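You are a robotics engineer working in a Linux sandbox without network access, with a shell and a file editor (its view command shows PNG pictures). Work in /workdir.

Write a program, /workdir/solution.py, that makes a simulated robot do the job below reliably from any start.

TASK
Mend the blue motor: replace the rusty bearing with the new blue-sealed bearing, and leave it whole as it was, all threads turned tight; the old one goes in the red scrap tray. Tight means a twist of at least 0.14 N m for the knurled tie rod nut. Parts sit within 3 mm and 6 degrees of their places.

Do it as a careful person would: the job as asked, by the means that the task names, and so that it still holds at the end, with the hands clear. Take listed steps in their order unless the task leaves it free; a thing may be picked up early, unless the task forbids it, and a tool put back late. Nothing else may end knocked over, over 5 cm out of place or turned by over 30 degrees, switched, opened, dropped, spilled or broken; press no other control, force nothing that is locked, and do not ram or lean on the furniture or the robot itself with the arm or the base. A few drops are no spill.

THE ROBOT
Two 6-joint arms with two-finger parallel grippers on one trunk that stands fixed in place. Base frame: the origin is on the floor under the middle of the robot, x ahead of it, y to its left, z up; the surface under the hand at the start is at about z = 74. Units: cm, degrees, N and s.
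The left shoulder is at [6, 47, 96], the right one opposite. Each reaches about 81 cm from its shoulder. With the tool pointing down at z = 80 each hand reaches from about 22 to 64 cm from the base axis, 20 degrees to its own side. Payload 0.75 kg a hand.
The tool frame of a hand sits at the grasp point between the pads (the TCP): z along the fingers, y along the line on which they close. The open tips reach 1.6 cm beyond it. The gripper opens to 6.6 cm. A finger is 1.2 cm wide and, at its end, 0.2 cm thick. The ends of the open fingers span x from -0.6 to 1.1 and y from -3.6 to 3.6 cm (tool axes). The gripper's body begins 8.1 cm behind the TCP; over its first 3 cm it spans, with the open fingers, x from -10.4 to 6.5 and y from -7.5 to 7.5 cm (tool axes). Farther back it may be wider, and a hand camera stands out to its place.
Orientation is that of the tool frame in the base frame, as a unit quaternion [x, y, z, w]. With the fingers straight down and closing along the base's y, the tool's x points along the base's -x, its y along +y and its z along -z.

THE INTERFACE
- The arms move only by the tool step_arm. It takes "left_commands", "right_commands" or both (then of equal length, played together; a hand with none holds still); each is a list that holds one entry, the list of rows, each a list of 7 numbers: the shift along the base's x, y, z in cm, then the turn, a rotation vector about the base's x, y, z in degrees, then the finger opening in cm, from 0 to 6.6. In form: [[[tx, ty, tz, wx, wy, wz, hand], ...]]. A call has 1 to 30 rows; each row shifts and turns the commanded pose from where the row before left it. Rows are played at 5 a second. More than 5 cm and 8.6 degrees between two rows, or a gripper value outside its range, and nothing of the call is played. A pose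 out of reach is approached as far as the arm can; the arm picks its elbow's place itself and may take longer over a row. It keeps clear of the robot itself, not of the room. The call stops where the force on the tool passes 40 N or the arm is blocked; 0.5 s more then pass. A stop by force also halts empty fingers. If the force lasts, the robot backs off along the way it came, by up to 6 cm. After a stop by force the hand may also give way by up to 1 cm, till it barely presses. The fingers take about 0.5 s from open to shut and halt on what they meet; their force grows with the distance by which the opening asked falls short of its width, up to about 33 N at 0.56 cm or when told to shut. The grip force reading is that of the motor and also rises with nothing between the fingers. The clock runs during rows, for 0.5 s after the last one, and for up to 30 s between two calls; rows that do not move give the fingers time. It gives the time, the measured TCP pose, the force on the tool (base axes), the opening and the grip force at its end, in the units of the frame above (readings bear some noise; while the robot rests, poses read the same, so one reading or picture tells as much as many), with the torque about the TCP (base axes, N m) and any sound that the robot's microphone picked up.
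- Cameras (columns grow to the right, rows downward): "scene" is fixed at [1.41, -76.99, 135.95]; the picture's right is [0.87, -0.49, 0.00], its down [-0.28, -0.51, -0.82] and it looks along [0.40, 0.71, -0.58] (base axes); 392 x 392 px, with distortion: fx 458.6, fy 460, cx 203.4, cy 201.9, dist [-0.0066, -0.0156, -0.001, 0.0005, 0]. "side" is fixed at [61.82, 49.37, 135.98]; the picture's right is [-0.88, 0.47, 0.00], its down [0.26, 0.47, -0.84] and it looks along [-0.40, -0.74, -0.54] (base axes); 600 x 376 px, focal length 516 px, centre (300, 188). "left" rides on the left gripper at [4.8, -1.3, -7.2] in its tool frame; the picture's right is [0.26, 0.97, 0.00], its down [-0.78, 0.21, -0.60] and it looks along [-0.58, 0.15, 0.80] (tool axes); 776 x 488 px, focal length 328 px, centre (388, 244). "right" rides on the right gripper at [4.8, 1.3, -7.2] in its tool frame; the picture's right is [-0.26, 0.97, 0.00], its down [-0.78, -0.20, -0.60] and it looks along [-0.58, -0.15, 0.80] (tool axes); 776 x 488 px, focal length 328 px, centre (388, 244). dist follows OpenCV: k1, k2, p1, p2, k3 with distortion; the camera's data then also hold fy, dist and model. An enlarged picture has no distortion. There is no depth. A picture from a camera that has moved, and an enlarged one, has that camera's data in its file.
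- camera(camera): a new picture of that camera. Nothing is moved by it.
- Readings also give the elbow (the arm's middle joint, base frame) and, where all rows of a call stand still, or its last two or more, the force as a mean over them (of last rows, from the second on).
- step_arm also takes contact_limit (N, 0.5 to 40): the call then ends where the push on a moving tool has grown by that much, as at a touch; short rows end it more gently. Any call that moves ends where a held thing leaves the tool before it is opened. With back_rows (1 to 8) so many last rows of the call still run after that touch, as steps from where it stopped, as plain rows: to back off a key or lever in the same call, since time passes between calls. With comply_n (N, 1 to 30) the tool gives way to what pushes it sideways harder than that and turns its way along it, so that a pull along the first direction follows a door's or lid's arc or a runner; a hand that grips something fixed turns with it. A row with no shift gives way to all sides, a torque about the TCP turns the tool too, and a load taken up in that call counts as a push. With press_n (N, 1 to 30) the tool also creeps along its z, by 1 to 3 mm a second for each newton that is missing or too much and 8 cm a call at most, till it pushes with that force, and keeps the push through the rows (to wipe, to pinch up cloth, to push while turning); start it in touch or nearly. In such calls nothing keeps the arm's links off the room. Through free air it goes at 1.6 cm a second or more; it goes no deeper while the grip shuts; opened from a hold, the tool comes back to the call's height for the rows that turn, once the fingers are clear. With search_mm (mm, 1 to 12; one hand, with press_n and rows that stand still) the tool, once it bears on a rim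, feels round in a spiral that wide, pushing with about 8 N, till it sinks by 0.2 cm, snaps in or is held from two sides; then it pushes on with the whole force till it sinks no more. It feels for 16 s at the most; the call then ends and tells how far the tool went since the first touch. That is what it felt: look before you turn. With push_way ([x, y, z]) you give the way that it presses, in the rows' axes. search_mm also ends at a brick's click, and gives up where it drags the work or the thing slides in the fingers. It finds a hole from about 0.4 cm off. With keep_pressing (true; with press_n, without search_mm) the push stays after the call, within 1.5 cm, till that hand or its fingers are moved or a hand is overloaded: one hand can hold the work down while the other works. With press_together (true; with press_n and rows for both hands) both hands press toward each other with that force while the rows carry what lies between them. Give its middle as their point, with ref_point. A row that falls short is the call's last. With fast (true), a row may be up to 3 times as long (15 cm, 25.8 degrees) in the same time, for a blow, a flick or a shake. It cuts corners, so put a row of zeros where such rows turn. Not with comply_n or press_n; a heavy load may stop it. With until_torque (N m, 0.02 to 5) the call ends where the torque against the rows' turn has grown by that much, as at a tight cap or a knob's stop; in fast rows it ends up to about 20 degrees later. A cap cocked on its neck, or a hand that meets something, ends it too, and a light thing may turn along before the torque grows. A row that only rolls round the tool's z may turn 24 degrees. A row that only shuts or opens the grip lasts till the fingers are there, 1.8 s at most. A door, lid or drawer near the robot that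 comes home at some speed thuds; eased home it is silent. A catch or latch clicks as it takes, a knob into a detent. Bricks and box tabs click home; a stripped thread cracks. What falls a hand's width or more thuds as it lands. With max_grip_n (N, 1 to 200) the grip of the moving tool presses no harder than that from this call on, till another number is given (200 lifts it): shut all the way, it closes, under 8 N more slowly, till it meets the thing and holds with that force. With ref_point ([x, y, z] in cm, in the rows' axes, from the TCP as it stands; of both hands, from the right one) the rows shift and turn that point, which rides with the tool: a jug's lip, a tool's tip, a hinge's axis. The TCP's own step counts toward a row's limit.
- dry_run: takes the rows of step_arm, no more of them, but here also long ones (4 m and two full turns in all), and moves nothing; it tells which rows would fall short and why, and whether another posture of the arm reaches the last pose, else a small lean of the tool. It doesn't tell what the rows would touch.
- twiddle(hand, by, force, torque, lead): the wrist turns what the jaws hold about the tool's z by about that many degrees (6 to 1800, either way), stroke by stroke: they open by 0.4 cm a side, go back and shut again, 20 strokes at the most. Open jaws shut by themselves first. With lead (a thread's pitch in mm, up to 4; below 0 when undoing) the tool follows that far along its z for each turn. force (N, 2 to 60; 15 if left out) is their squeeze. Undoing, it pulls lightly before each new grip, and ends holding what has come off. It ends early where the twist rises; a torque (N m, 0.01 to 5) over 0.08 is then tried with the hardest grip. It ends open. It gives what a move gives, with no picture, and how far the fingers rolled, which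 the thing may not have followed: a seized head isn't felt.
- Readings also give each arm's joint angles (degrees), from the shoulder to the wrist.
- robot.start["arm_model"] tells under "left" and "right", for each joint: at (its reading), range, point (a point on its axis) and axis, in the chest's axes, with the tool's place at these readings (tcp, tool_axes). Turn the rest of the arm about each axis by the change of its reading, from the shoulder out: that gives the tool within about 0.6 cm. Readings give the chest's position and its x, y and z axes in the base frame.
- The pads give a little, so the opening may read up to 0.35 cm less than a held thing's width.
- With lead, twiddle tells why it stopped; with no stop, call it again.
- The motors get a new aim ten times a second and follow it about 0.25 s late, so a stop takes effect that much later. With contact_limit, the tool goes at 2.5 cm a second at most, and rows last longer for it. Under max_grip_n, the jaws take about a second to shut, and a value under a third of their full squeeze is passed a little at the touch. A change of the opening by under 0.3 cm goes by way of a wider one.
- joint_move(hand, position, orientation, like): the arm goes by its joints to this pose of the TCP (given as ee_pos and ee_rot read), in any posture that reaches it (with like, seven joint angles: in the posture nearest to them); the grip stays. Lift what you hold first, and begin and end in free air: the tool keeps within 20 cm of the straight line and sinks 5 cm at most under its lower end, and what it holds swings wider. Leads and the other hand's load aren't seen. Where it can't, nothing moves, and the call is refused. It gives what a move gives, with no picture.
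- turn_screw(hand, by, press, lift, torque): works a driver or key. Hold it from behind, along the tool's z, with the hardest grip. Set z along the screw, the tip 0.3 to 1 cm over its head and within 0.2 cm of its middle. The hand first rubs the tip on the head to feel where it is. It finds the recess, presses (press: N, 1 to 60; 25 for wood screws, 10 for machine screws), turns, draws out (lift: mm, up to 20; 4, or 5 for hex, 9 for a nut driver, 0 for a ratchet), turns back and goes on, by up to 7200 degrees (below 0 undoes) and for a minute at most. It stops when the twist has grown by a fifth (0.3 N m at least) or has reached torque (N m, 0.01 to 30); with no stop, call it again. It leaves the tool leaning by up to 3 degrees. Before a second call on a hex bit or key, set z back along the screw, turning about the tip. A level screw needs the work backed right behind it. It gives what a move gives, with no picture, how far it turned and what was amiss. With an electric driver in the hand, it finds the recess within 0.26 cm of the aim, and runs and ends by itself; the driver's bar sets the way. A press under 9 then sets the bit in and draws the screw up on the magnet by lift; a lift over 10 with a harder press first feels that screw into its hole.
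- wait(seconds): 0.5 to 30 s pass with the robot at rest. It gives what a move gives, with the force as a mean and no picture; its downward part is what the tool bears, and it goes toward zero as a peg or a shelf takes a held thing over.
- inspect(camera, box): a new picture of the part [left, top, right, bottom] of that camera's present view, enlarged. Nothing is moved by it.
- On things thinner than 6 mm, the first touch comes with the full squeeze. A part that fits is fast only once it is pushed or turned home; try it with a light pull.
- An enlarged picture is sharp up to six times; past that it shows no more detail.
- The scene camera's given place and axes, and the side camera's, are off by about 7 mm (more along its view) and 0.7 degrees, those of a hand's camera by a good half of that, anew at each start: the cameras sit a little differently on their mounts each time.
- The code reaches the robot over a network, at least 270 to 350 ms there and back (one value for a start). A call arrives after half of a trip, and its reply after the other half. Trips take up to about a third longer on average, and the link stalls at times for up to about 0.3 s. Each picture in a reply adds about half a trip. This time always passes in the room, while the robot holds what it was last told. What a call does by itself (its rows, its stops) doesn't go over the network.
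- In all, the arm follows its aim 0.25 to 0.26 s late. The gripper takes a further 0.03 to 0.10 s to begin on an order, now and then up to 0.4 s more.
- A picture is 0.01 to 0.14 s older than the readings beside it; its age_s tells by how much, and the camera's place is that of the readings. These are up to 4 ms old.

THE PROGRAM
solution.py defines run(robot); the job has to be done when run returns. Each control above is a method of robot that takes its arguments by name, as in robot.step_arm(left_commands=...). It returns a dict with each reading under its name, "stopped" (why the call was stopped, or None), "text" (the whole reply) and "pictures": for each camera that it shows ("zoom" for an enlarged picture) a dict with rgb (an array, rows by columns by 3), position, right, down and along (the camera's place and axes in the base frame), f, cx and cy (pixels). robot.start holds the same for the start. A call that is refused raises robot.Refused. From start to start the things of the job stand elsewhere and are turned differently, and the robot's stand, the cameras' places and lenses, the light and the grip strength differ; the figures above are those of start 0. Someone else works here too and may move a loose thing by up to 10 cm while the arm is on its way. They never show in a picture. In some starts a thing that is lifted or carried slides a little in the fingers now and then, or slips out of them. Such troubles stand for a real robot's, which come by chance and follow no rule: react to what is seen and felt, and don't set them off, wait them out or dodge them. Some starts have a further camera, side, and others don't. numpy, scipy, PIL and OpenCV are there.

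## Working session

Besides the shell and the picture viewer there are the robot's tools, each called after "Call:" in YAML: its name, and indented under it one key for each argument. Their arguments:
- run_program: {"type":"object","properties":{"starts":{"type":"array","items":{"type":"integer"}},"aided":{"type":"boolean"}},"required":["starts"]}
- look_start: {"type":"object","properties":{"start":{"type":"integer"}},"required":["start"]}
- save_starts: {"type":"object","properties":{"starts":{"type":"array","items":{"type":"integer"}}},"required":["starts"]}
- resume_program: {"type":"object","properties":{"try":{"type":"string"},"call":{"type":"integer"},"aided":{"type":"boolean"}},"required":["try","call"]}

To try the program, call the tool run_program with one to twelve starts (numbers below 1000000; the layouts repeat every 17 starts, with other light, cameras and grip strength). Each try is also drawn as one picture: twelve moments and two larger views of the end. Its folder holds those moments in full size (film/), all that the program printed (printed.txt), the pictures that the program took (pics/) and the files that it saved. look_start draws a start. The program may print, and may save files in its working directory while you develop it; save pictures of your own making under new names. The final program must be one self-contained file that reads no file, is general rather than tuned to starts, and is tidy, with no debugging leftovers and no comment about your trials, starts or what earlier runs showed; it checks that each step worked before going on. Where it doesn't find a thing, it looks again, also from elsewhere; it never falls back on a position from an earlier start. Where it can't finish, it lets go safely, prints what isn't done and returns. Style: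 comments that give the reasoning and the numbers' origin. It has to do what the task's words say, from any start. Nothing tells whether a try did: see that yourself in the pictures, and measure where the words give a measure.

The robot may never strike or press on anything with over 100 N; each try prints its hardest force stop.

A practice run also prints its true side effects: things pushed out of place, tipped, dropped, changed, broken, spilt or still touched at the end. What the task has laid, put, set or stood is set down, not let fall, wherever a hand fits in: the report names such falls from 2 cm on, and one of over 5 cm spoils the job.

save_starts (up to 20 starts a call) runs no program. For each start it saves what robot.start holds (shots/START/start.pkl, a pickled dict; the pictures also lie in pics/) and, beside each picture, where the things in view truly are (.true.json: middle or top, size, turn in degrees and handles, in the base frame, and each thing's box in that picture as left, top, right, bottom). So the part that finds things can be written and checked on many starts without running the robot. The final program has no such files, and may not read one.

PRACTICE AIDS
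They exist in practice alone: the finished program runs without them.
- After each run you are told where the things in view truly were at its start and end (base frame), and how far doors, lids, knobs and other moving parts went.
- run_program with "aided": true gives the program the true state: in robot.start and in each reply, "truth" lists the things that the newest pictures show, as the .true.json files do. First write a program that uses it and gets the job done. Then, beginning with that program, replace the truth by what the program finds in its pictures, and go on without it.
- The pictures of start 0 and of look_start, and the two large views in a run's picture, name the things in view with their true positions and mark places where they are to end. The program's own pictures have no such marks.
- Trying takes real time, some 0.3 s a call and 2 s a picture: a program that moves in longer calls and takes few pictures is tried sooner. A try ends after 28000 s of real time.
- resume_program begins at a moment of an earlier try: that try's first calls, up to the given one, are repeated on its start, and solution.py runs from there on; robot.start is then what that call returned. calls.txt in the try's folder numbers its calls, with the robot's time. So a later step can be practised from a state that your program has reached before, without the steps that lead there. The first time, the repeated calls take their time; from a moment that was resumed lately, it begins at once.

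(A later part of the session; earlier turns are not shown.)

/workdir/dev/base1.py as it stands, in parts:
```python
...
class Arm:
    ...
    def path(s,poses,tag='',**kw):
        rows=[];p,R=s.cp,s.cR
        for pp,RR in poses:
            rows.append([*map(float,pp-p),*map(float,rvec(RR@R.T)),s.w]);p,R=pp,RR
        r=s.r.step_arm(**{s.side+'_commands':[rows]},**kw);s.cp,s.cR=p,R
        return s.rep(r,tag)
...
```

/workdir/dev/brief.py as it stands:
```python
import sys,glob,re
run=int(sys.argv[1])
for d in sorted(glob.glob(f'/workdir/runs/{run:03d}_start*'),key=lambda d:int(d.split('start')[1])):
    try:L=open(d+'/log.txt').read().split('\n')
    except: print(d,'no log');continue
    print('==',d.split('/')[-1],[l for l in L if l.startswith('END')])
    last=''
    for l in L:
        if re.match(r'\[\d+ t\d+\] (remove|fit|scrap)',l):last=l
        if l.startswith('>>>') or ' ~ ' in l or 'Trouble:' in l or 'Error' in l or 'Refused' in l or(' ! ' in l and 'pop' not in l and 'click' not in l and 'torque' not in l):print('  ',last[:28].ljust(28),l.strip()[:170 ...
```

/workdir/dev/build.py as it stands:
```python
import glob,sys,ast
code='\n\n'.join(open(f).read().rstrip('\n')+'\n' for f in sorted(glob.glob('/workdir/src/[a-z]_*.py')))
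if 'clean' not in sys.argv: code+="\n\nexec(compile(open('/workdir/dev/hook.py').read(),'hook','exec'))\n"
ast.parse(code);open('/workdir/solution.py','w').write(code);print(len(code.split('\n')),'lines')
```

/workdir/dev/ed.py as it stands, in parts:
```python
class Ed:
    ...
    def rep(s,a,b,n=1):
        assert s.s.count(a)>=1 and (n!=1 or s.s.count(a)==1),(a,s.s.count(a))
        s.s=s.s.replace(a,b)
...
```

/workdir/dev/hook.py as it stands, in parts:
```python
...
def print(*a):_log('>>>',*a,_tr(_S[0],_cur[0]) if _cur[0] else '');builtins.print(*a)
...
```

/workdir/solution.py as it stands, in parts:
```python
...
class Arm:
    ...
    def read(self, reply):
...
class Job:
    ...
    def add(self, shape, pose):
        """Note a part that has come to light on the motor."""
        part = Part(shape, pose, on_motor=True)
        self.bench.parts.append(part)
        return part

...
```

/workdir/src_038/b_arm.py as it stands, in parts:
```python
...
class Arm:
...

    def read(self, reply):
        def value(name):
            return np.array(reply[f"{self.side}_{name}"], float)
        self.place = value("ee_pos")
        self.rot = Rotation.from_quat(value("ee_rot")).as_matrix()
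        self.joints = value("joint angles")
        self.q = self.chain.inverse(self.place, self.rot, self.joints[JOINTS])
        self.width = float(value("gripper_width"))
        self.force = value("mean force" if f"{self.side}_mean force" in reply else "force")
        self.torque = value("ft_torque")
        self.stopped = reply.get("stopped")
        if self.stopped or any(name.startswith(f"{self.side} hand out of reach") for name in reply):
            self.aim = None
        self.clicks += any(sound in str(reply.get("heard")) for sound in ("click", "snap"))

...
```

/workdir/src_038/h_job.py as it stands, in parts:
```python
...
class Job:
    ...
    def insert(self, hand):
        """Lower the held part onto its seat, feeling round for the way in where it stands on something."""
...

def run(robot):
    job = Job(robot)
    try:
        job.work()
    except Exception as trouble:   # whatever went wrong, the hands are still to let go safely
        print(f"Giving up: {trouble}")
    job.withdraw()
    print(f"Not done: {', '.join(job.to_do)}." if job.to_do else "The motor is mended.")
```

Call:
run_program:
  starts: [150,155,166,170,171,172,173,174,175,176,177,178]
  aided: true

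```text
start 150: the program ran to its end; ended at 950 s after 475 calls; force stops 0; side effects: none; picture: runs/038_start150/film.png
truly, at the start (base frame, cm): blue-sealed bearing middle [24.0, 21.0, 74.5], turned -1.0 degrees; end shield middle [37.0, 15.0, 85.0], turned -90.0 degrees; cream fan middle [37.0, 15.0, 88.3], turned -90.0 degrees; blue fan cowl middle [37.0, 15.0, 87.5], turned -90.0 degrees; scrap top [33.1, -8.4, 74.4], turned 162.0 degrees; red scrap tray middle [33.1, -8.4, 75.5], turned 162.0 degrees; leaflet middle [64.2, -11.3, 87.3], turned -75.0 degrees
truly, at the end (base frame, cm): blue-sealed bearing middle [37.0, 15.0, 84.9], turned -102.0 degrees; end shield middle [37.0, 15.0, 85.0], turned -90.0 degrees; knurled tie rod nut middle [37.0, 19.5, 85.6], turned -62.0 degrees; knurled tie rod nut middle [37.0, 10.5, 85.6], turned -68.0 degrees; cream fan middle [37.0, 15.0, 88.3], turned -90.0 degrees; blue fan cowl middle [37.0, 15.0, 87.5], turned -90.0 degrees; rusty bearing middle [33.7, -9.1, 74.9], turned -145.0 degrees; scrap top [33.1, -8.4, 74.4], turned 162.0 degrees; red scrap tray middle [33.1, -8.4, 75.5], turned 162.0 degrees
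The motor is mended.

start 155: the program ran to its end; ended at 1057 s after 509 calls; force stops 0; side effects: none; picture: runs/038_start155/film.png
truly, at the start (base frame, cm): blue-sealed bearing middle [38.3, 0.1, 74.5], turned 3.0 degrees; end shield middle [37.0, 15.0, 85.0], turned -90.0 degrees; knurled tie rod nut middle [37.0, 10.5, 85.6], turned -90.0 degrees; cream fan middle [37.0, 15.0, 88.3], turned -90.0 degrees; blue fan cowl middle [37.0, 15.0, 87.5], turned -90.0 degrees; scrap top [33.8, -16.3, 74.4], turned -65.0 degrees; red scrap tray middle [33.8, -16.3, 75.5], turned -65.0 degrees
truly, at the end (base frame, cm): blue-sealed bearing middle [37.0, 15.0, 84.9], turned -45.0 degrees; end shield middle [37.0, 15.0, 85.0], turned -90.0 degrees; knurled tie rod nut middle [37.0, 19.5, 85.6], turned -45.0 degrees; knurled tie rod nut middle [37.0, 10.5, 85.6], turned -40.0 degrees; cream fan middle [37.0, 15.0, 88.3], turned -90.0 degrees; blue fan cowl middle [37.0, 15.0, 87.5], turned -90.0 degrees; rusty bearing middle [34.1, -16.3, 74.9], turned -104.0 degrees; scrap top [33.8, -16.3, 74.4], turned -65.0 degrees; red scrap tray middle [33.8, -16.3, 75.5], turned -65.0 degrees
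The motor is mended.

start 166: the program ran to its end; ended at 1057 s after 535 calls; force stops 0; side effects: none; picture: runs/038_start166/film.png
truly, at the start (base frame, cm): blue-sealed bearing middle [46.0, 2.0, 74.5], turned -57.0 degrees; cream fan middle [42.0, 15.0, 88.3], turned -90.0 degrees; blue fan cowl middle [42.0, 15.0, 87.5], turned -90.0 degrees; scrap top [36.8, -9.5, 74.4], turned 22.0 degrees; red scrap tray middle [36.8, -9.5, 75.5], turned 22.0 degrees; leaflet middle [62.1, -20.3, 87.3], turned -83.0 degrees
truly, at the end (base frame, cm): blue-sealed bearing middle [42.0, 15.0, 84.9], turned -116.0 degrees; end shield middle [41.9, 15.0, 85.0], turned -90.0 degrees; knurled tie rod nut middle [42.0, 19.5, 85.6], turned -39.0 degrees; cream fan middle [42.0, 15.0, 88.3], turned -90.0 degrees; blue fan cowl middle [42.0, 15.0, 87.5], turned -90.0 degrees; rusty bearing middle [36.4, -9.2, 74.9], turned 12.0 degrees; scrap top [36.7, -9.3, 74.4], turned 22.0 degrees; red scrap tray middle [36.7, -9.3, 75.5], turned 22.0 degrees; leaflet middle [62.1, -20.3, 87.3], turned -83.0 degrees
Trying to fit the nut: the left arm was stopped: stopped in row 17 (left hand): the held thing left the tool; the commanded pose is now the measured one
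The motor is mended.

start 170: the program ran to its end; ended at 1097 s after 522 calls; force stops 0; side effects: none; picture: runs/038_start170/film.png
truly, at the start (base frame, cm): blue-sealed bearing middle [46.6, -11.9, 74.5], turned -38.0 degrees; end shield middle [37.0, 0.0, 85.0], turned -90.0 degrees; knurled tie rod nut middle [37.0, -4.5, 85.6], turned -90.0 degrees; cream fan middle [37.0, 0.0, 88.3], turned -90.0 degrees; blue fan cowl middle [37.0, 0.0, 87.5], turned -90.0 degrees; scrap top [32.5, -24.1, 74.4], turned 73.0 degrees; red scrap tray middle [32.5, -24.1, 75.5], turned 73.0 degrees
truly, at the end (base frame, cm): blue-sealed bearing middle [37.0, 0.0, 84.9], turned -20.0 degrees; end shield middle [37.0, 0.0, 85.0], turned -90.0 degrees; knurled tie rod nut middle [37.0, 4.5, 85.6], turned -83.0 degrees; knurled tie rod nut middle [37.0, -4.5, 85.6], turned -66.0 degrees; cream fan middle [37.0, 0.0, 88.3], turned -90.0 degrees; blue fan cowl middle [37.0, 0.0, 87.5], turned -90.0 degrees; rusty bearing middle [32.9, -23.5, 74.9], turned -171.0 degrees; scrap top [32.5, -24.3, 74.4], turned 73.0 degrees; red scrap tray middle [32.5, -24.3, 75.5], turned 73.0 degrees; leaflet middle [64.3, -22.3, 87.3], turned -95.0 degrees
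Trying to remove the end shield: the left arm was stopped: stopped in row 10 (left hand): the held thing left the tool; the commanded pose is now the measured one
Trying to fit the fan: the left arm was stopped: stopped in row 5 (left hand): the held thing left the tool; the commanded pose is now the measured one
The motor is mended.

start 171: the program ran to its end; ended at 1124 s after 545 calls; force stops 0; side effects: none; picture: runs/038_start171/film.png
truly, at the start (base frame, cm): blue-sealed bearing middle [41.8, -0.6, 74.5], turned 129.0 degrees; end shield middle [42.0, 15.0, 85.0], turned -90.0 degrees; cream fan middle [42.0, 15.0, 88.3], turned -90.0 degrees; blue fan cowl middle [42.0, 15.0, 87.5], turned -90.0 degrees; scrap top [35.5, -13.6, 74.4], turned -121.0 degrees; red scrap tray middle [35.5, -13.6, 75.5], turned -121.0 degrees
truly, at the end (base frame, cm): blue-sealed bearing middle [42.0, 15.0, 84.9], turned 83.0 degrees; end shield middle [42.0, 15.0, 85.0], turned -90.0 degrees; knurled tie rod nut middle [42.0, 19.5, 85.6], turned -174.0 degrees; knurled tie rod nut middle [42.0, 10.5, 85.6], turned -36.0 degrees; cream fan middle [42.0, 15.0, 88.3], turned -90.0 degrees; blue fan cowl middle [42.0, 15.0, 87.5], turned -90.0 degrees; rusty bearing middle [35.6, -13.6, 74.9], turned -104.0 degrees; scrap top [35.5, -13.5, 74.4], turned -121.0 degrees; red scrap tray middle [35.5, -13.5, 75.5], turned -121.0 degrees
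Trying to fit the nut: the left arm was stopped: stopped in row 8 (left hand): the held thing left the tool; the commanded pose is now the measured one
The motor is mended.

start 172: the program ran to its end; ended at 1042 s after 496 calls; force stops 0; side effects: none; picture: runs/038_start172/film.png
truly, at the start (base frame, cm): blue-sealed bearing middle [38.3, 0.1, 74.5], turned 3.0 degrees; end shield middle [37.0, 15.0, 85.0], turned -90.0 degrees; knurled tie rod nut middle [37.0, 10.5, 85.6], turned -90.0 degrees; cream fan middle [37.0, 15.0, 88.3], turned -90.0 degrees; blue fan cowl middle [37.0, 15.0, 87.5], turned -90.0 degrees; scrap top [33.8, -16.3, 74.4], turned -65.0 degrees; red scrap tray middle [33.8, -16.3, 75.5], turned -65.0 degrees
truly, at the end (base frame, cm): blue-sealed bearing middle [37.0, 15.0, 84.9], turned -44.0 degrees; end shield middle [37.0, 15.0, 85.0], turned -90.0 degrees; knurled tie rod nut middle [37.0, 19.5, 85.6], turned -59.0 degrees; knurled tie rod nut middle [37.0, 10.5, 85.6], turned -49.0 degrees; cream fan middle [37.0, 15.0, 88.3], turned -90.0 degrees; blue fan cowl middle [37.0, 15.0, 87.5], turned -90.0 degrees; rusty bearing middle [35.1, -16.4, 74.9], turned -117.0 degrees; scrap top [33.8, -16.3, 74.4], turned -65.0 degrees; red scrap tray middle [33.8, -16.3, 75.5], turned -65.0 degrees
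Trying to remove the cowl: the left arm was stopped: stopped in row 12 (left hand): the held thing left the tool; the commanded pose is now the measured one
The motor is mended.

start 173: the program ran to its end; ended at 1159 s after 553 calls; force stops 0; side effects: none; picture: runs/038_start173/film.png
truly, at the start (base frame, cm): blue-sealed bearing middle [28.6, -4.4, 74.5], turned -165.0 degrees; knurled tie rod nut middle [42.0, 4.5, 85.6], turned -90.0 degrees; cream fan middle [42.0, 0.0, 88.3], turned -90.0 degrees; blue fan cowl middle [42.0, 0.0, 87.5], turned -90.0 degrees; scrap top [32.2, -21.1, 74.4], turned -104.0 degrees; red scrap tray middle [32.2, -21.1, 75.5], turned -104.0 degrees
truly, at the end (base frame, cm): blue-sealed bearing middle [42.0, 0.0, 84.9], turned 139.0 degrees; end shield middle [42.0, 0.0, 85.0], turned -90.0 degrees; knurled tie rod nut middle [42.0, 4.5, 85.6], turned -40.0 degrees; knurled tie rod nut middle [42.0, -4.5, 85.6], turned -27.0 degrees; cream fan middle [42.0, 0.0, 88.3], turned -90.0 degrees; blue fan cowl middle [42.0, 0.0, 87.5], turned -90.0 degrees; rusty bearing middle [31.9, -21.2, 74.9], turned -152.0 degrees; scrap top [32.3, -21.1, 74.4], turned -104.0 degrees; red scrap tray middle [32.3, -21.1, 75.5], turned -104.0 degrees
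The motor is mended.

start 174: the program ran to its end; ended at 1061 s after 515 calls; force stops 0; side effects: none; picture: runs/038_start174/film.png
truly, at the start (base frame, cm): blue-sealed bearing middle [36.7, -2.2, 74.5], turned -157.0 degrees; cream fan middle [47.0, 10.0, 88.3], turned -90.0 degrees; blue fan cowl middle [47.0, 10.0, 87.5], turned -90.0 degrees; scrap top [50.3, -20.9, 74.4], turned -116.0 degrees; red scrap tray middle [50.3, -20.9, 75.5], turned -116.0 degrees
truly, at the end (base frame, cm): blue-sealed bearing middle [47.0, 10.0, 84.9], turned -176.0 degrees; end shield middle [47.0, 10.0, 85.0], turned -89.0 degrees; knurled tie rod nut middle [47.0, 14.5, 85.6], turned -49.0 degrees; knurled tie rod nut middle [47.0, 5.5, 85.6], turned -51.0 degrees; cream fan middle [47.0, 10.0, 88.3], turned -90.0 degrees; blue fan cowl middle [47.0, 10.0, 87.5], turned -90.0 degrees; rusty bearing middle [50.5, -20.5, 74.9], turned 98.0 degrees; scrap top [50.3, -20.9, 74.4], turned -116.0 degrees; red scrap tray middle [50.3, -20.9, 75.5], turned -116.0 degrees
The motor is mended.

start 175: the program ran to its end; ended at 982 s after 495 calls; force stops 0; side effects: none; picture: runs/038_start175/film.png
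truly, at the start (base frame, cm): blue-sealed bearing middle [30.8, -3.1, 74.5], turned 103.0 degrees; end shield middle [37.0, 10.0, 85.0], turned -90.0 degrees; knurled tie rod nut middle [37.0, 14.5, 85.6], turned -90.0 degrees; knurled tie rod nut middle [37.0, 5.5, 85.6], turned -90.0 degrees; cream fan middle [37.0, 10.0, 88.3], turned -90.0 degrees; blue fan cowl middle [37.0, 10.0, 87.5], turned -90.0 degrees; scrap top [33.7, -24.8, 74.4], turned -69.0 degrees; red scrap tray middle [33.7, -24.8, 75.5], turned -69.0 degrees; leaflet middle [65.5, -3.4, 87.3], turned -80.0 degrees
truly, at the end (base frame, cm): blue-sealed bearing middle [37.0, 10.0, 84.9], turned 90.0 degrees; end shield middle [37.0, 10.0, 85.0], turned -90.0 degrees; knurled tie rod nut middle [37.0, 14.5, 85.6], turned -36.0 degrees; knurled tie rod nut middle [37.0, 5.5, 85.6], turned -67.0 degrees; cream fan middle [37.0, 10.0, 88.3], turned -90.0 degrees; blue fan cowl middle [37.0, 10.0, 87.5], turned -90.0 degrees; rusty bearing middle [34.4, -25.3, 74.9], turned 76.0 degrees; scrap top [33.7, -24.8, 74.4], turned -69.0 degrees; red scrap tray middle [33.7, -24.8, 75.5], turned -69.0 degrees
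The motor is mended.

start 176: the program ran to its end; ended at 1116 s after 538 calls; force stops 0; side effects: none; picture: runs/038_start176/film.png
truly, at the start (base frame, cm): blue-sealed bearing middle [34.1, -11.3, 74.5], turned 104.0 degrees; end shield middle [42.0, 10.0, 85.0], turned -90.0 degrees; cream fan middle [42.0, 10.0, 88.3], turned -90.0 degrees; blue fan cowl middle [42.0, 10.0, 87.5], turned -90.0 degrees; scrap top [40.6, -24.7, 74.4], turned -94.0 degrees; red scrap tray middle [40.6, -24.7, 75.5], turned -94.0 degrees; leaflet middle [63.4, -10.4, 87.3], turned -87.0 degrees
truly, at the end (base frame, cm): blue-sealed bearing middle [42.0, 10.0, 84.9], turned -161.0 degrees; end shield middle [42.0, 10.0, 85.0], turned -90.0 degrees; knurled tie rod nut middle [42.0, 14.5, 85.6], turned -121.0 degrees; knurled tie rod nut middle [42.0, 5.5, 85.6], turned -40.0 degrees; cream fan middle [42.0, 10.0, 88.3], turned -90.0 degrees; blue fan cowl middle [42.0, 10.0, 87.5], turned -95.0 degrees; rusty bearing middle [40.6, -25.1, 74.9], turned -53.0 degrees; scrap top [40.7, -24.6, 74.4], turned -94.0 degrees; red scrap tray middle [40.7, -24.6, 75.5], turned -94.0 degrees
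Trying to fit the new bearing: it has swung too far in the fingers
The motor is mended.

start 177: the program ran to its end; ended at 1268 s after 634 calls; force stops 0; side effects: none; picture: runs/038_start177/film.png
truly, at the start (base frame, cm): blue-sealed bearing middle [44.3, -5.2, 74.5], turned 143.0 degrees; end shield middle [37.0, 10.0, 85.0], turned -90.0 degrees; knurled tie rod nut middle [37.0, 5.5, 85.6], turned -90.0 degrees; cream fan middle [37.0, 10.0, 88.3], turned -90.0 degrees; blue fan cowl middle [37.0, 10.0, 87.5], turned -90.0 degrees; scrap top [39.4, -21.9, 74.4], turned -124.0 degrees; red scrap tray middle [39.4, -21.9, 75.5], turned -124.0 degrees; leaflet middle [62.5, -17.4, 87.3], turned -98.0 degrees
truly, at the end (base frame, cm): blue-sealed bearing middle [37.0, 10.0, 84.9], turned 130.0 degrees; end shield middle [37.0, 10.0, 85.0], turned -90.0 degrees; knurled tie rod nut middle [37.0, 14.5, 85.6], turned -48.0 degrees; cream fan middle [37.0, 10.0, 88.3], turned -90.0 degrees; blue fan cowl middle [37.0, 10.0, 87.5], turned -90.0 degrees; rusty bearing middle [38.7, -21.0, 74.9], turned 164.0 degrees; scrap top [39.5, -21.8, 74.4], turned -124.0 degrees; red scrap tray middle [39.5, -21.8, 75.5], turned -124.0 degrees; leaflet middle [62.5, -17.4, 87.3], turned -98.0 degrees
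Trying to fit the nut: the left arm was stopped: stopped in row 8 (left hand): the held thing left the tool; the commanded pose is now the measured one
Trying to fit the nut: the left arm was stopped: stopped in row 11 (left hand): the held thing left the tool; the commanded pose is now the measured one
Trying to fit the cowl: the cowl has left the fingers
Trying to fit the cowl: the left arm was stopped: stopped in row 1 (left hand): the held thing left the tool; the commanded pose is now the measured one
The motor is mended.

start 178: the program ran to its end; ended at 1000 s after 494 calls; force stops 0; side effects: none; picture: runs/038_start178/film.png
truly, at the start (base frame, cm): blue-sealed bearing middle [24.7, 2.3, 74.5], turned 5.0 degrees; end shield middle [37.0, 10.0, 85.0], turned -90.0 degrees; knurled tie rod nut middle [37.0, 14.5, 85.6], turned -90.0 degrees; knurled tie rod nut middle [37.0, 5.5, 85.6], turned -90.0 degrees; cream fan middle [37.0, 10.0, 88.3], turned -90.0 degrees; blue fan cowl middle [37.0, 10.0, 87.5], turned -90.0 degrees; scrap top [33.6, -11.6, 74.4], turned 55.0 degrees; red scrap tray middle [33.6, -11.6, 75.5], turned 55.0 degrees; leaflet middle [62.5, -22.9, 87.3], turned -101.0 degrees
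truly, at the end (base frame, cm): blue-sealed bearing middle [37.0, 10.0, 84.9], turned 23.0 degrees; end shield middle [37.0, 10.0, 85.0], turned -90.0 degrees; knurled tie rod nut middle [37.0, 14.5, 85.6], turned -35.0 degrees; cream fan middle [37.0, 10.0, 88.3], turned -90.0 degrees; blue fan cowl middle [37.0, 10.0, 87.5], turned -90.0 degrees; rusty bearing middle [33.5, -11.1, 74.9], turned 177.0 degrees; scrap top [33.6, -11.6, 74.4], turned 55.0 degrees; red scrap tray middle [33.6, -11.6, 75.5], turned 55.0 degrees; leaflet middle [62.5, -22.9, 87.3], turned -101.0 degrees
Trying to fit the cowl: the left arm was stopped: stopped in row 7 (left hand): the held thing left the tool; the commanded pose is now the measured one
The motor is mended.
```

```bash
cd /workdir; python3 dev/brief.py 038 2>&1 | cut -c1-220 | head -40; tail -22 runs/038_start176/log.txt | cut -c1-250
```

```text
== 038_start150 ['END t 949.7 calls 475 pics 65 cpu 12']
   [410 t843] fit [fan]         ! 433  ['heard: snap']
   [437 t887] fit [cowl]        ! 468  ['heard: snap']
   [437 t887] fit [cowl]        >>> The motor is mended. T[37.0, 15.0, 87.5] y-90.0 t0
== 038_start155 ['END t 1057.2 calls 509 pics 67 cpu 13']
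   [442 t942] fit [fan]         ! 468  ['heard: snap']
   [472 t993] fit [cowl]        ! 502  ['heard: snap']
   [472 t993] fit [cowl]        >>> The motor is mended. T[37.0, 15.0, 87.5] y-90.0 t0
== 038_start166 ['END t 1056.8 calls 535 pics 63 cpu 12']
   [270 t556] fit [nut]         ! 335 stopped in row 17 (left hand): the held thing left the tool; the commanded pose is now the measured one []
   [270 t556] fit [nut]         >>> Trying to fit the nut: the left arm was stopped: stopped in row 17 (left hand): the held thing left the tool; the commanded pose is now the measured one T[42.0, 10.5,
   [467 t944] fit [fan]         ! 493  ['heard: snap']
   [497 t993] fit [cowl]        ! 528  ['heard: snap']
   [497 t993] fit [cowl]        >>> The motor is mended. T[42.0, 15.0, 87.5] y-90.0 t0
== 038_start170 ['END t 1096.6 calls 522 pics 72 cpu 16']
   [150 t367] remove [end shiel ! 159 stopped in row 10 (left hand): the held thing left the tool; the commanded pose is now the measured one []
   [150 t367] remove [end shiel >>> Trying to remove the end shield: the left arm was stopped: stopped in row 10 (left hand): the held thing left the tool; the commanded pose is now the measured one T[3
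   [435 t944] fit [fan]         ! 448 stopped in row 5 (left hand): the held thing left the tool; the commanded pose is now the measured one ['heard: thud']
   [435 t944] fit [fan]         >>> Trying to fit the fan: the left arm was stopped: stopped in row 5 (left hand): the held thing left the tool; the commanded pose is now the measured one T[32.8, 13.5, 
   [451 t976] fit [fan]         ! 477  ['heard: snap']
   [481 t1026] fit [cowl]       ! 515  ['heard: snap']
   [481 t1026] fit [cowl]       >>> The motor is mended. T[37.0, 0.0, 87.5] y-90.0 t0
== 038_start171 ['END t 1124.0 calls 545 pics 73 cpu 19']
   [351 t746] fit [nut]         ! 364 stopped in row 8 (left hand): the held thing left the tool; the commanded pose is now the measured one []
   [351 t746] fit [nut]         >>> Trying to fit the nut: the left arm was stopped: stopped in row 8 (left hand): the held thing left the tool; the commanded pose is now the measured one T[40.7, 27.3, 
   [478 t1011] fit [fan]        ! 501  ['heard: snap']
   [505 t1056] fit [cowl]       ! 538  ['heard: snap']
   [505 t1056] fit [cowl]       >>> The motor is mended. T[42.0, 15.0, 87.5] y-90.0 t0
== 038_start172 ['END t 1041.5 calls 496 pics 67 cpu 13']
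   [19 t31] remove [cowl]       >>> Trying to remove the cowl: the left arm was stopped: stopped in row 12 (left hand): the held thing left the tool; the commanded pose is now the measured one T[37.0, 1
   [428 t923] fit [fan]         ! 451  ['heard: snap']
   [455 t968] fit [cowl]        ! 489  ['heard: snap']
   [455 t968] fit [cowl]        >>> The motor is mended. T[37.0, 15.0, 87.5] y-90.0 t0
== 038_start173 ['END t 1159.2 calls 553 pics 71 cpu 20']
   [481 t1036] fit [fan]        ! 505  ['heard: snap']
   [510 t1086] fit [cowl]       ! 546  ['heard: snap']
   [510 t1086] fit [cowl]       >>> The motor is mended. T[42.0, 0.0, 87.5] y-90.0 t0
== 038_start174 ['END t 1060.7 calls 515 pics 64 cpu 14']
   [444 t940] fit [fan]         ! 471  ['heard: snap']
   [475 t992] fit [cowl]        ! 508  ['heard: snap']
  [480 t1018] approach fan -> True roll 16 lean 0.0 stretch 37.3 miss [-0.08  0.06 -0.07]
  [482 t1022] insert [left]
    [486 t1030] measure_hold fan -> [41.99  9.54 90.  ] y1.6 t0.1 q0.82 inhand[ 0.22 -0.01  3.11] turn[ 0.03 -0.03 -0.02] T[42.1, 9.9, 91.4] y-90.0 t0 pic61
      ! 495  ['heard: snap']
    [495 t1044] sink fan -> -0.01 F[ 4. -4. 12.] T[42.0, 10.0, 88.3] y-90.0 t0
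    [496 t1044] measure_hold fan -> [41.86  9.69 86.86] y1.6 t0.1 q0.77 inhand[ 0.24 -0.02  3.12] turn[0.1  0.5  0.01] T[42.0, 10.0, 88.3] y-90.0 t0 pic62
  [498 t1049] release fan -> None F[ 2. -0. -4.] T[42.0, 10.0, 88.3] y-90.0 t0
  [499 t1049] examine fan -> True [41.8   9.69 86.87] y1.6 t0.0 q0.86 slant[0.46 0.54] T[42.0, 10.0, 88.3] y-90.0 t0 pic63 fits[0.86]
[499 t1049] fit [cowl]
    [503 t1056] examine cowl -> True [51.89 25.54 74.09] y14.8 t0.0 q0.98 slant[0.24 0.58] T[52.0, 25.7, 77.9] y-77.0 t0 pic64 fits[0.98]
    [505 t1058] examine cowl -> True [51.88 25.55 74.1 ] y14.8 t0.0 q0.93 slant[0.25 0.67] T[52.0, 25.7, 77.9] y-77.0 t0 pic65 fits[0.93]
  [506 t1061] approach cowl -> True roll -5 lean 0.1 stretch 51.2 miss [0.04 0.02 0.  ]
  [508 t1065] insert [left]
    [512 t1073] measure_hold cowl -> [41.69  9.67 90.39] y1.6 t0.2 q0.81 inhand[ 0.39 -0.01  8.24] turn[-0.11 -0.21 -0.02] T[41.9, 10.0, 94.3] y-90.0 t0 pic66
      ! 531  ['heard: snap']
    [531 t1104] sink cowl -> 0.42 F[ 4. -3. 14.] T[42.0, 10.0, 87.5] y-95.0 t0
    [532 t1104] measure_hold cowl -> [41.85  9.66 83.59] y-3.2 t0.1 q0.89 inhand[ 0.43 -0.01  8.69] turn[0.05 0.26 4.67] T[42.0, 10.0, 87.5] y-95.0 t0 pic67
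  [534 t1108] release cowl -> None F[ 0. -1. -5.] T[42.0, 10.0, 87.5] y-95.0 t0
  [535 t1108] examine cowl -> True [41.78  9.67 83.61] y-3.1 t0.0 q0.85 slant[0.5 0.6] T[42.0, 10.0, 87.5] y-95.0 t0 pic68 fits[0.85]
[535 t1108] let_go [left]
>>> The motor is mended. T[42.0, 10.0, 87.5] y-95.0 t0
END t 1116.3 calls 538 pics 69 cpu 15
```

```bash
cd /workdir && cat src/c_view.py src/d_fit.py; tail -n +58 src/a_head.py
```

```text
# ==================== Frames and pictures

class Pose:
    """A frame: for a part, the middle of its foot with z along its axis. The quality is that of its measurement."""

    def __init__(self, place, rot=np.eye(3), quality=1.0):
        self.place, self.rot, self.quality = np.array(place, float), rot, quality

    def at(self, points):
        return np.asarray(points, float) @ self.rot.T + self.place

    def __matmul__(self, inner):
        return Pose(self.at(inner.place), self.rot @ inner.rot, inner.quality)

    def inverse(self):
        return Pose(-self.place @ self.rot, self.rot.T)

    def shifted(self, shift):
        return Pose(self.place + shift, self.rot, self.quality)

    def spun(self, angle):
        return Pose(self.place, self.rot @ turn(UP * angle), self.quality)

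    def spun_toward(self, other, period):
        """This frame, turned about its axis by whole periods (freely for none) to come nearest to another."""
        between = self.rot.T @ other.rot
        angle = heading([between[0, 0] + between[1, 1], between[1, 0] - between[0, 1]])
        return self.spun(angle - wrap(angle, period) if period else angle)

    def tilt(self):
        return float(np.degrees(np.arccos(np.clip(self.rot[2, 2], -1.0, 1.0))))

    def levelling(self):
        """The least turn that stands this frame upright."""
        axis = np.cross(self.rot[:, 2], UP)
        return turn(axis / max(norm(axis), 1e-9) * self.tilt())

    def upright(self):
        return Pose(self.place, self.levelling() @ self.rot, self.quality)


def camera_pose(picture):
    axes = np.array([picture["right"], picture["down"], picture["along"]], float)
    return Pose(picture["position"], Rotation.from_matrix(axes.T).as_matrix())


class View:
    """A picture with its camera. The fixed cameras' distortion is about a pixel and is left out."""

    def __init__(self, picture, camera=None):
        camera = camera or camera_pose(picture)
        self.rgb = np.asarray(picture["rgb"], np.float32)
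        self.place, self.axes = camera.place, camera.rot.T
        self.f, self.centre = float(picture["f"]), np.array([picture["cx"], picture["cy"]], float)
        self.open = np.ones(self.rgb.shape[:2], np.float32)   # 0 where the picture is left out
        self.blurs = {}

    def project(self, points):
        """Pixels of these points; those behind the camera come to lie far outside the picture."""
        local = (points - self.place) @ self.axes.T
        return self.centre + self.f * local[..., :2] / np.maximum(local[..., 2:], 0.5)

    def blurred(self, sigma):
        if sigma not in self.blurs:
            self.blurs[sigma] = cv2.GaussianBlur(self.rgb, (0, 0), sigma)
        return self.blurs[sigma]

    def cover(self, corners):
        """Leave out what a convex body hides."""
        hull = cv2.convexHull(self.project(corners).astype(np.int32))
        cv2.fillConvexPoly(self.open, hull, 0.0)

    def shows(self, pixels):
        return sample(self.open, pixels, 0.0) > 0.99

    def tone(self, weights):
        """A mix of the colours' logarithms: its steps don't depend on brightness or colour cast."""
        if "log" not in self.blurs:
            self.blurs["log"] = np.log(self.blurred(0.8) + 12.0)   # 12 keeps the grain of dark pixels small
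        return np.where(self.open > 0, self.blurs["log"] @ np.asarray(weights, np.float32), np.float32("nan"))


def sample(image, pixels, outside=None):
    """Values of an image between its pixels."""
    # OpenCV counts from a pixel's middle, and its maps must be under 32767 a side: hence rows of 512.
    flat = pixels.reshape(-1, 2) - 0.5
    padded = np.zeros((-(-len(flat) // 512) * 512, 2), np.float32)
    padded[:len(flat)] = np.clip(flat, -9.0, 2000.0)
    border = cv2.BORDER_REPLICATE if outside is None else cv2.BORDER_CONSTANT
    values = cv2.remap(image, padded.reshape(-1, 512, 2), None, cv2.INTER_LINEAR,
                       borderMode=border, borderValue=outside or 0.0)
    return values.reshape(len(padded), -1)[:len(flat)].reshape(pixels.shape[:-1] + image.shape[2:])


def grid(middle, reaches, step):
    """Points round a middle, as far as the reaches along x, y and z."""
    counts = np.ceil(np.asarray(reaches) / step)
    axes = [np.arange(-count, count + 1) for count in counts]
    return middle + np.stack(np.meshgrid(*axes, indexing="ij"), -1).reshape(-1, 3) * step


def scan(views, weights, inner, outer, places):
    """For each place, how clearly the tone drops from an outline's inner points to its outer ones."""
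    score = np.zeros(len(places))
    for view in views:
        tone = view.tone(weights)
        for pair in zip(inner, outer):
            high, low = (sample(tone, view.project(places + point), np.nan) for point in pair)
            step = np.nan_to_num(high - low)
            # Clipped, so that a whole outline beats a few very strong edges; the small term only breaks ties.
            score += np.clip(step, -1.0, 1.0) + 0.05 * np.clip(step, 0.0, 2.0)
    return score / len(inner)


def find_edges(image, pixels, normals, contrasts, reach):
    """Offset and strength of the best edge along each normal: a peak of the slope, the nearer the better."""
    steps = np.arange(-reach - 1.5, reach + 1.51, 0.5)
    profile = sample(image, pixels[:, None] + normals[:, None] * steps[:, None])
    slope, steps = profile[:, 2:] - profile[:, :-2], steps[1:-1]
    strength = np.where(contrasts.any(1)[:, None], np.einsum("nsc,nc->ns", slope, contrasts),
                        np.linalg.norm(slope, axis=2))
    peaks = (strength[:, 1:-1] >= strength[:, :-2]) & (strength[:, 1:-1] >= strength[:, 2:])
    best = np.argmax(strength[:, 1:-1] * peaks * np.exp(-0.5 * (steps[1:-1] / (0.7 * reach)) ** 2), axis=1)
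    rows = np.arange(len(best))
    before, peak, after = (strength[rows, best + k] for k in range(3))
    # The top of the parabola through three samples, which lie half a pixel apart.
    fine = np.clip(0.25 * (before - after) / np.minimum(before - 2 * peak + after, -1e-6), -0.5, 0.5)
    return steps[best + 1] + fine, peak * peaks[rows, best]
# ==================== Fitting models of edges

# A model is an array with one row for each point of its edges: the point, the edge's direction there, the outward
# direction (3 numbers each), the change of colour going outward (3) and the side from which it is seen (1).
ANY = np.zeros(3)                       # a change of any kind
BRIGHT = np.ones(3) / 3 ** 0.5
BLUE = np.array([-0.6, 0.0, 0.8])
YELLOW = np.array([0.55, 0.25, -0.8])
NEAR, FAR, BOTH = 1, -1, 0              # the half of a ring that faces the camera, the other half, or all of it
CLEAR_EDGE = 5.0                        # grey levels a pixel; several times what the grain leaves after blurring


def circle(radius, height, count):
    """Points round the z axis."""
    angles = (np.arange(count) + 0.25) * 2 * np.pi / count
    return np.c_[radius * np.cos(angles), radius * np.sin(angles), np.full(count, float(height))]


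def ring(radius, height, contrast=ANY, half=BOTH, count=48, middle=(0.0, 0.0)):
    """A level circular edge; contrast is the change of colour across it, going outward."""
    out = circle(1.0, 0.0, count)
    return np.c_[out * radius + [*middle, height], np.cross(UP, out), out, np.tile([*contrast, half], (count, 1))]


def line(start, end, out, contrast=ANY, count=6):
    """A straight edge; contrast is the change of colour across it, going the way of out."""
    start, end = np.array(start, float), np.array(end, float)
    rest = np.r_[(end - start) / norm(end - start), out, contrast, BOTH]
    return np.c_[np.linspace(start, end, count), np.tile(rest, (count, 1))]


def spokes(inner, outer, width, height, contrast, angles, count=6):
    """Both edges of the tops of radial bars."""
    edges = np.vstack([line([inner, side * width / 2, height], [outer, side * width / 2, height], [0, side, 0],
                            contrast, count) for side in (-1, 1)])
    return np.vstack([np.c_[(edges[:, :9].reshape(-1, 3) @ turn(UP * angle).T).reshape(-1, 9), edges[:, 9:]]
                      for angle in angles])


def hidden(points, eye, solids):
    """Which points lie behind one of the upright cylinders (radius, foot, top) on the part's axis."""
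    behind = np.zeros(len(points), bool)
    way = eye - points
    for radius, foot, top in solids:
        ends = np.sort((np.array([foot + 0.02, top - 0.02]) - points[:, 2:]) / way[:, 2:], axis=1).clip(0.0, 1.0)
        nearest = -np.sum(points[:, :2] * way[:, :2], axis=1) / np.sum(way[:, :2] ** 2, axis=1)
        nearest = points[:, :2] + way[:, :2] * nearest.clip(ends[:, 0], ends[:, 1])[:, None]
        behind |= (ends[:, 1] > ends[:, 0]) & (np.linalg.norm(nearest, axis=1) < radius)
    return behind


def edges_in_view(view, edges, solids, pose):
    """The edge points that the picture should show: place, pixel, normal in the picture, contrast."""
    points = pose.at(edges[:, :3])
    pixels = view.project(points)
    along = view.project(points + 0.01 * edges[:, 3:6] @ pose.rot.T) - pixels
    out = view.project(points + 0.01 * edges[:, 6:9] @ pose.rot.T) - pixels
    normals = along[:, ::-1] * [1.0, -1.0] / np.maximum(np.linalg.norm(along, axis=1), 1e-9)[:, None]
    normals *= np.sign(np.sum(normals * out, axis=1))[:, None]
    eye = pose.inverse().at(view.place)
    facing = np.sum((eye - edges[:, :3]) * edges[:, 6:9], axis=1) * edges[:, 12] >= 0
    seen = facing & view.shows(pixels) & ~hidden(edges[:, :3], eye, solids)
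    return points[seen], pixels[seen], normals[seen], edges[seen, 9:12]


def fit_edges(view, edges, solids, guess, tilt_doubt, yaw_doubt=5.0, first_reach=0.25, grain=0.012):
    """Pull a model's edges onto the picture's. The quality is the share of them that met one.

    The guess counts as a measurement too, good to 1 cm and to the doubts in degrees. Edges are sought within
    first_reach cm, then ever nearer; grain is how far, in cm, a true edge may lie off the model's.
    """
    pose = Pose(guess.place, guess.rot, 0.0)
    scale = view.f / max((pose.at(edges[:, :3].mean(axis=0)) - view.place) @ view.axes[2], 3.0)
    noise = max(0.5, grain * scale)
    image = view.blurred(round(float(np.clip(noise, 0.8, 3.0)), 1))
    doubts = np.array([1.0, 1.0, 1.0, tilt_doubt, tilt_doubt, yaw_doubt])
    for reach in np.geomspace(first_reach, 0.04 + 2 * grain, 7):
        points, pixels, normals, contrasts = edges_in_view(view, edges, solids, pose)
        if len(points) < 20:
            return Pose(pose.place, pose.rot, 0.0)
        offsets, strengths = find_edges(image, pixels, normals, contrasts, max(2.0, reach * scale))
        strengths *= max(1.0, min(noise, 3.0))   # the blur has flattened the slopes by as much
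        depths = (points - view.place) @ view.axes[2]
        sideways = np.sum(normals * (pixels - view.centre), axis=1) / view.f
        slopes = np.c_[normals, -sideways] @ view.axes * (view.f / depths)[:, None]
        jacobian = np.c_[slopes, np.radians(np.cross(points - pose.place, slopes))]
        drift = np.r_[pose.place - guess.place, turn_vector(pose.rot @ guess.rot.T)]
        step = np.zeros(6)
        # Least squares in which points far off the fit lose their weight, since they belong to other edges.
        # Neighbours share their errors, so all the points together count as 30 measurements.
        for width in np.geomspace(max(noise, 0.4 * reach * scale), max(noise, 0.12 * reach * scale), 5):
            weights = np.clip(strengths / CLEAR_EDGE, 0.0, 1.0) / (1 + ((offsets - jacobian @ step) / width) ** 2) ** 2
            weights *= 30.0 / len(points) / noise ** 2
            step = np.linalg.solve(jacobian.T @ (jacobian * weights[:, None]) + np.diag(doubts ** -2),
                                   jacobian.T @ (weights * offsets) - drift / doubts ** 2)
        met = (np.abs(offsets - jacobian @ step) < 1.6 * noise) & (strengths > 0.4 * CLEAR_EDGE)
        # A model of which under three tenths are in view is marked down: a few points fit anywhere.
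        pose = Pose(pose.place + step[:3], turn(step[3:]) @ pose.rot, met.sum() / max(len(met), 0.3 * len(edges)))
    return pose


def best_spin(view, marks, solids, pose, angles):
    """The turn about its own axis that lays a part's marks on the picture's edges."""
    reach = max(1.0, 0.06 * view.f / norm(pose.place - view.place))

    def clearness(angle):
        _, pixels, normals, contrasts = edges_in_view(view, marks, solids, pose.spun(angle))
        if not len(pixels):
            return 0.0
        return np.clip(find_edges(view.blurred(0.8), pixels, normals, contrasts, reach)[1], 0.0, 2 * CLEAR_EDGE).sum()
    return pose.spun(max(angles, key=clearness))


def finger_edges(width):
    """The outline of both fingers as the hand's camera sees it, in the tool frame.

    The tips' corners and the slopes of the edges that run up from them are measured in the hand cameras' pictures.
    """
    edges = []
    for side in (-1, 1):
        pad = side * (width / 2 + 0.01)
        near, far, back = np.array([[0.837, pad, 1.6], [-0.109, pad, 1.6], [0.837, pad + side * 0.223, 1.6]])
        up_pad, up_back = np.array([[-0.338, side * 0.088, -1.0], [0.209, side * 0.415, -1.0]])
        edges += [line(0.85 * near + 0.15 * far, 0.15 * near + 0.85 * far, [0, -side * 0.7, 0.7], BRIGHT, 8),
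                  line(far + 0.1 * up_pad, far + 2.5 * up_pad, [-0.7, -side * 0.7, 0], BRIGHT, 14),
                  line(back + 0.1 * up_back, back + 1.6 * up_back, [0.7, side * 0.7, 0], BRIGHT, 12)]
    return np.vstack(edges)


def finger_corners(width, side):
    """Corners of a convex body that covers one finger in the picture, in the tool frame."""
    corners = [(0.9, -0.03, 1.66), (-0.17, -0.03, 1.66), (0.9, 0.28, 1.66), (-0.17, 0.28, 1.66),
               (1.9, 0.3, -3.0), (-1.75, 0.3, -3.0), (1.9, 2.3, -3.0), (-1.75, 2.3, -3.0),
               (2.0, 5.5, -5.5), (-4.0, 5.5, -5.5), (-3.6, 0.45, -6.5)]
    return np.array([(x, side * (width / 2 + y), z) for x, y, z in corners])


def find_camera(picture, stated, width):
    """Where the hand's camera truly sits in the tool frame, from the fingers in its picture.

    Its stated place is off by about 4 mm, twice the play of most parts; 1.2 cm and more each way are searched.
    """
    view, edges = View(picture, stated), finger_edges(width)
    # The fingers are nearly black. Clipped like this, only the step from them to anything lighter is left.
    view.rgb = np.clip(view.rgb.max(axis=2, keepdims=True), 35.0, 90.0).repeat(3, axis=2)
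    places = grid(np.zeros(3), [1.5, 1.2, 1.8], 0.1)
    across = 0.15 * edges[:, 6:9]
    score = scan([view], -BRIGHT, edges[:, :3] - across, edges[:, :3] + across, places)
    fingers = fit_edges(view, edges, [], Pose(places[np.argmax(score)]), 0.2, 0.2, 0.15)
    camera = fingers.inverse() @ stated
    return Pose(camera.place, camera.rot, fingers.quality)
```

```bash
cd /workdir && python3 dev/build.py clean && awk 'length>120' solution.py; python3 - <<'EOF'
import ast,re,collections
s=open('/workdir/solution.py').read();t=ast.parse(s)
words=collections.Counter(re.findall(r'[A-Za-z_]\w*',re.sub(r'#.*','',s)))
defs=set()
for n in ast.walk(t):
    if isinstance(n,(ast.FunctionDef,ast.ClassDef)):defs.add(n.name)
    if isinstance(n,ast.Name) and isinstance(n.ctx,ast.Store):defs.add(n.id)
    if isinstance(n,ast.Attribute) and isinstance(n.ctx,ast.Store):defs.add(n.attr)
    if isinstance(n,ast.arg):defs.add(n.arg)
    if isinstance(n,ast.alias):defs.add((n.asname or n.name).split('.')[-1])
print('once:',[d for d in defs if words[d]<2])
# locals that are stored but never loaded
for f in ast.walk(t):
    if isinstance(f,ast.FunctionDef):
        st={n.id for n in ast.walk(f) if isinstance(n,ast.Name) and isinstance(n.ctx,ast.Store)}|{a.arg for a in f.args.args}
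        ld={n.id for n in ast.walk(f) if isinstance(n,ast.Name) and isinstance(n.ctx,ast.Load)}
        if st-ld-{'_','self'}:print(f.name,st-ld-{'_','self'})
        if not ast.get_docstring(f) and len(f.body)>2:print('nodoc',f.name)
EOF
grep -n -i -E "trial|start [0-9]|\brun [0-9]|earlier|debug|truth|layout|open\(|practice|tried|seen in" solution.py
```

```text
1834 lines
once: ['__matmul__']
nodoc run
nodoc __init__
nodoc __init__
nodoc read
nodoc __init__
nodoc clearness
nodoc __init__
nodoc __init__
nodoc __init__
nodoc __init__
nodoc drawback
537:    spins: tuple = (0.0,)        # turns at which the outline is tried
1295:        else:   # an upright part fits its bare body too, so that is tried last
1327:        guesses = [(Pose(seen.place, last.upright().rot), False, True, part.shape.stray()) for seen in sightings]
1515:            raise Trouble(f"the {part.shape.name} isn't seen in the fingers")
```

```bash
cd /workdir && cat > /tmp/e.py <<'EOF'
import sys;sys.path.insert(0,'/workdir/dev')
from ed import Ed
with Ed('src/h_job.py') as e:
    e.rep('''def run(robot):
''','''def run(robot):
    """Mend the motor, leave the hands clear, and say what is not done."""
''')
with Ed('src/b_arm.py') as e:
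    e.rep('''    def read(self, reply):
''','''    def read(self, reply):
        """Take in this arm's readings from a reply of the robot."""
''')
EOF
python3 /tmp/e.py && python3 dev/build.py clean && rm -rf src_039 && cp -r src src_039 && cp solution.py solution_039.py.bak && python3 -c "import solution" && tail -12 solution.py
```

```text
1836 lines
                print(f"Trying to withdraw the {hand.side} hand: {trouble}")


def run(robot):
    """Mend the motor, leave the hands clear, and say what is not done."""
    job = Job(robot)
    try:
        job.work()
    except Exception as trouble:   # whatever went wrong, the hands are still to let go safely
        print(f"Giving up: {trouble}")
    job.withdraw()
    print(f"Not done: {', '.join(job.to_do)}." if job.to_do else "The motor is mended.")
```

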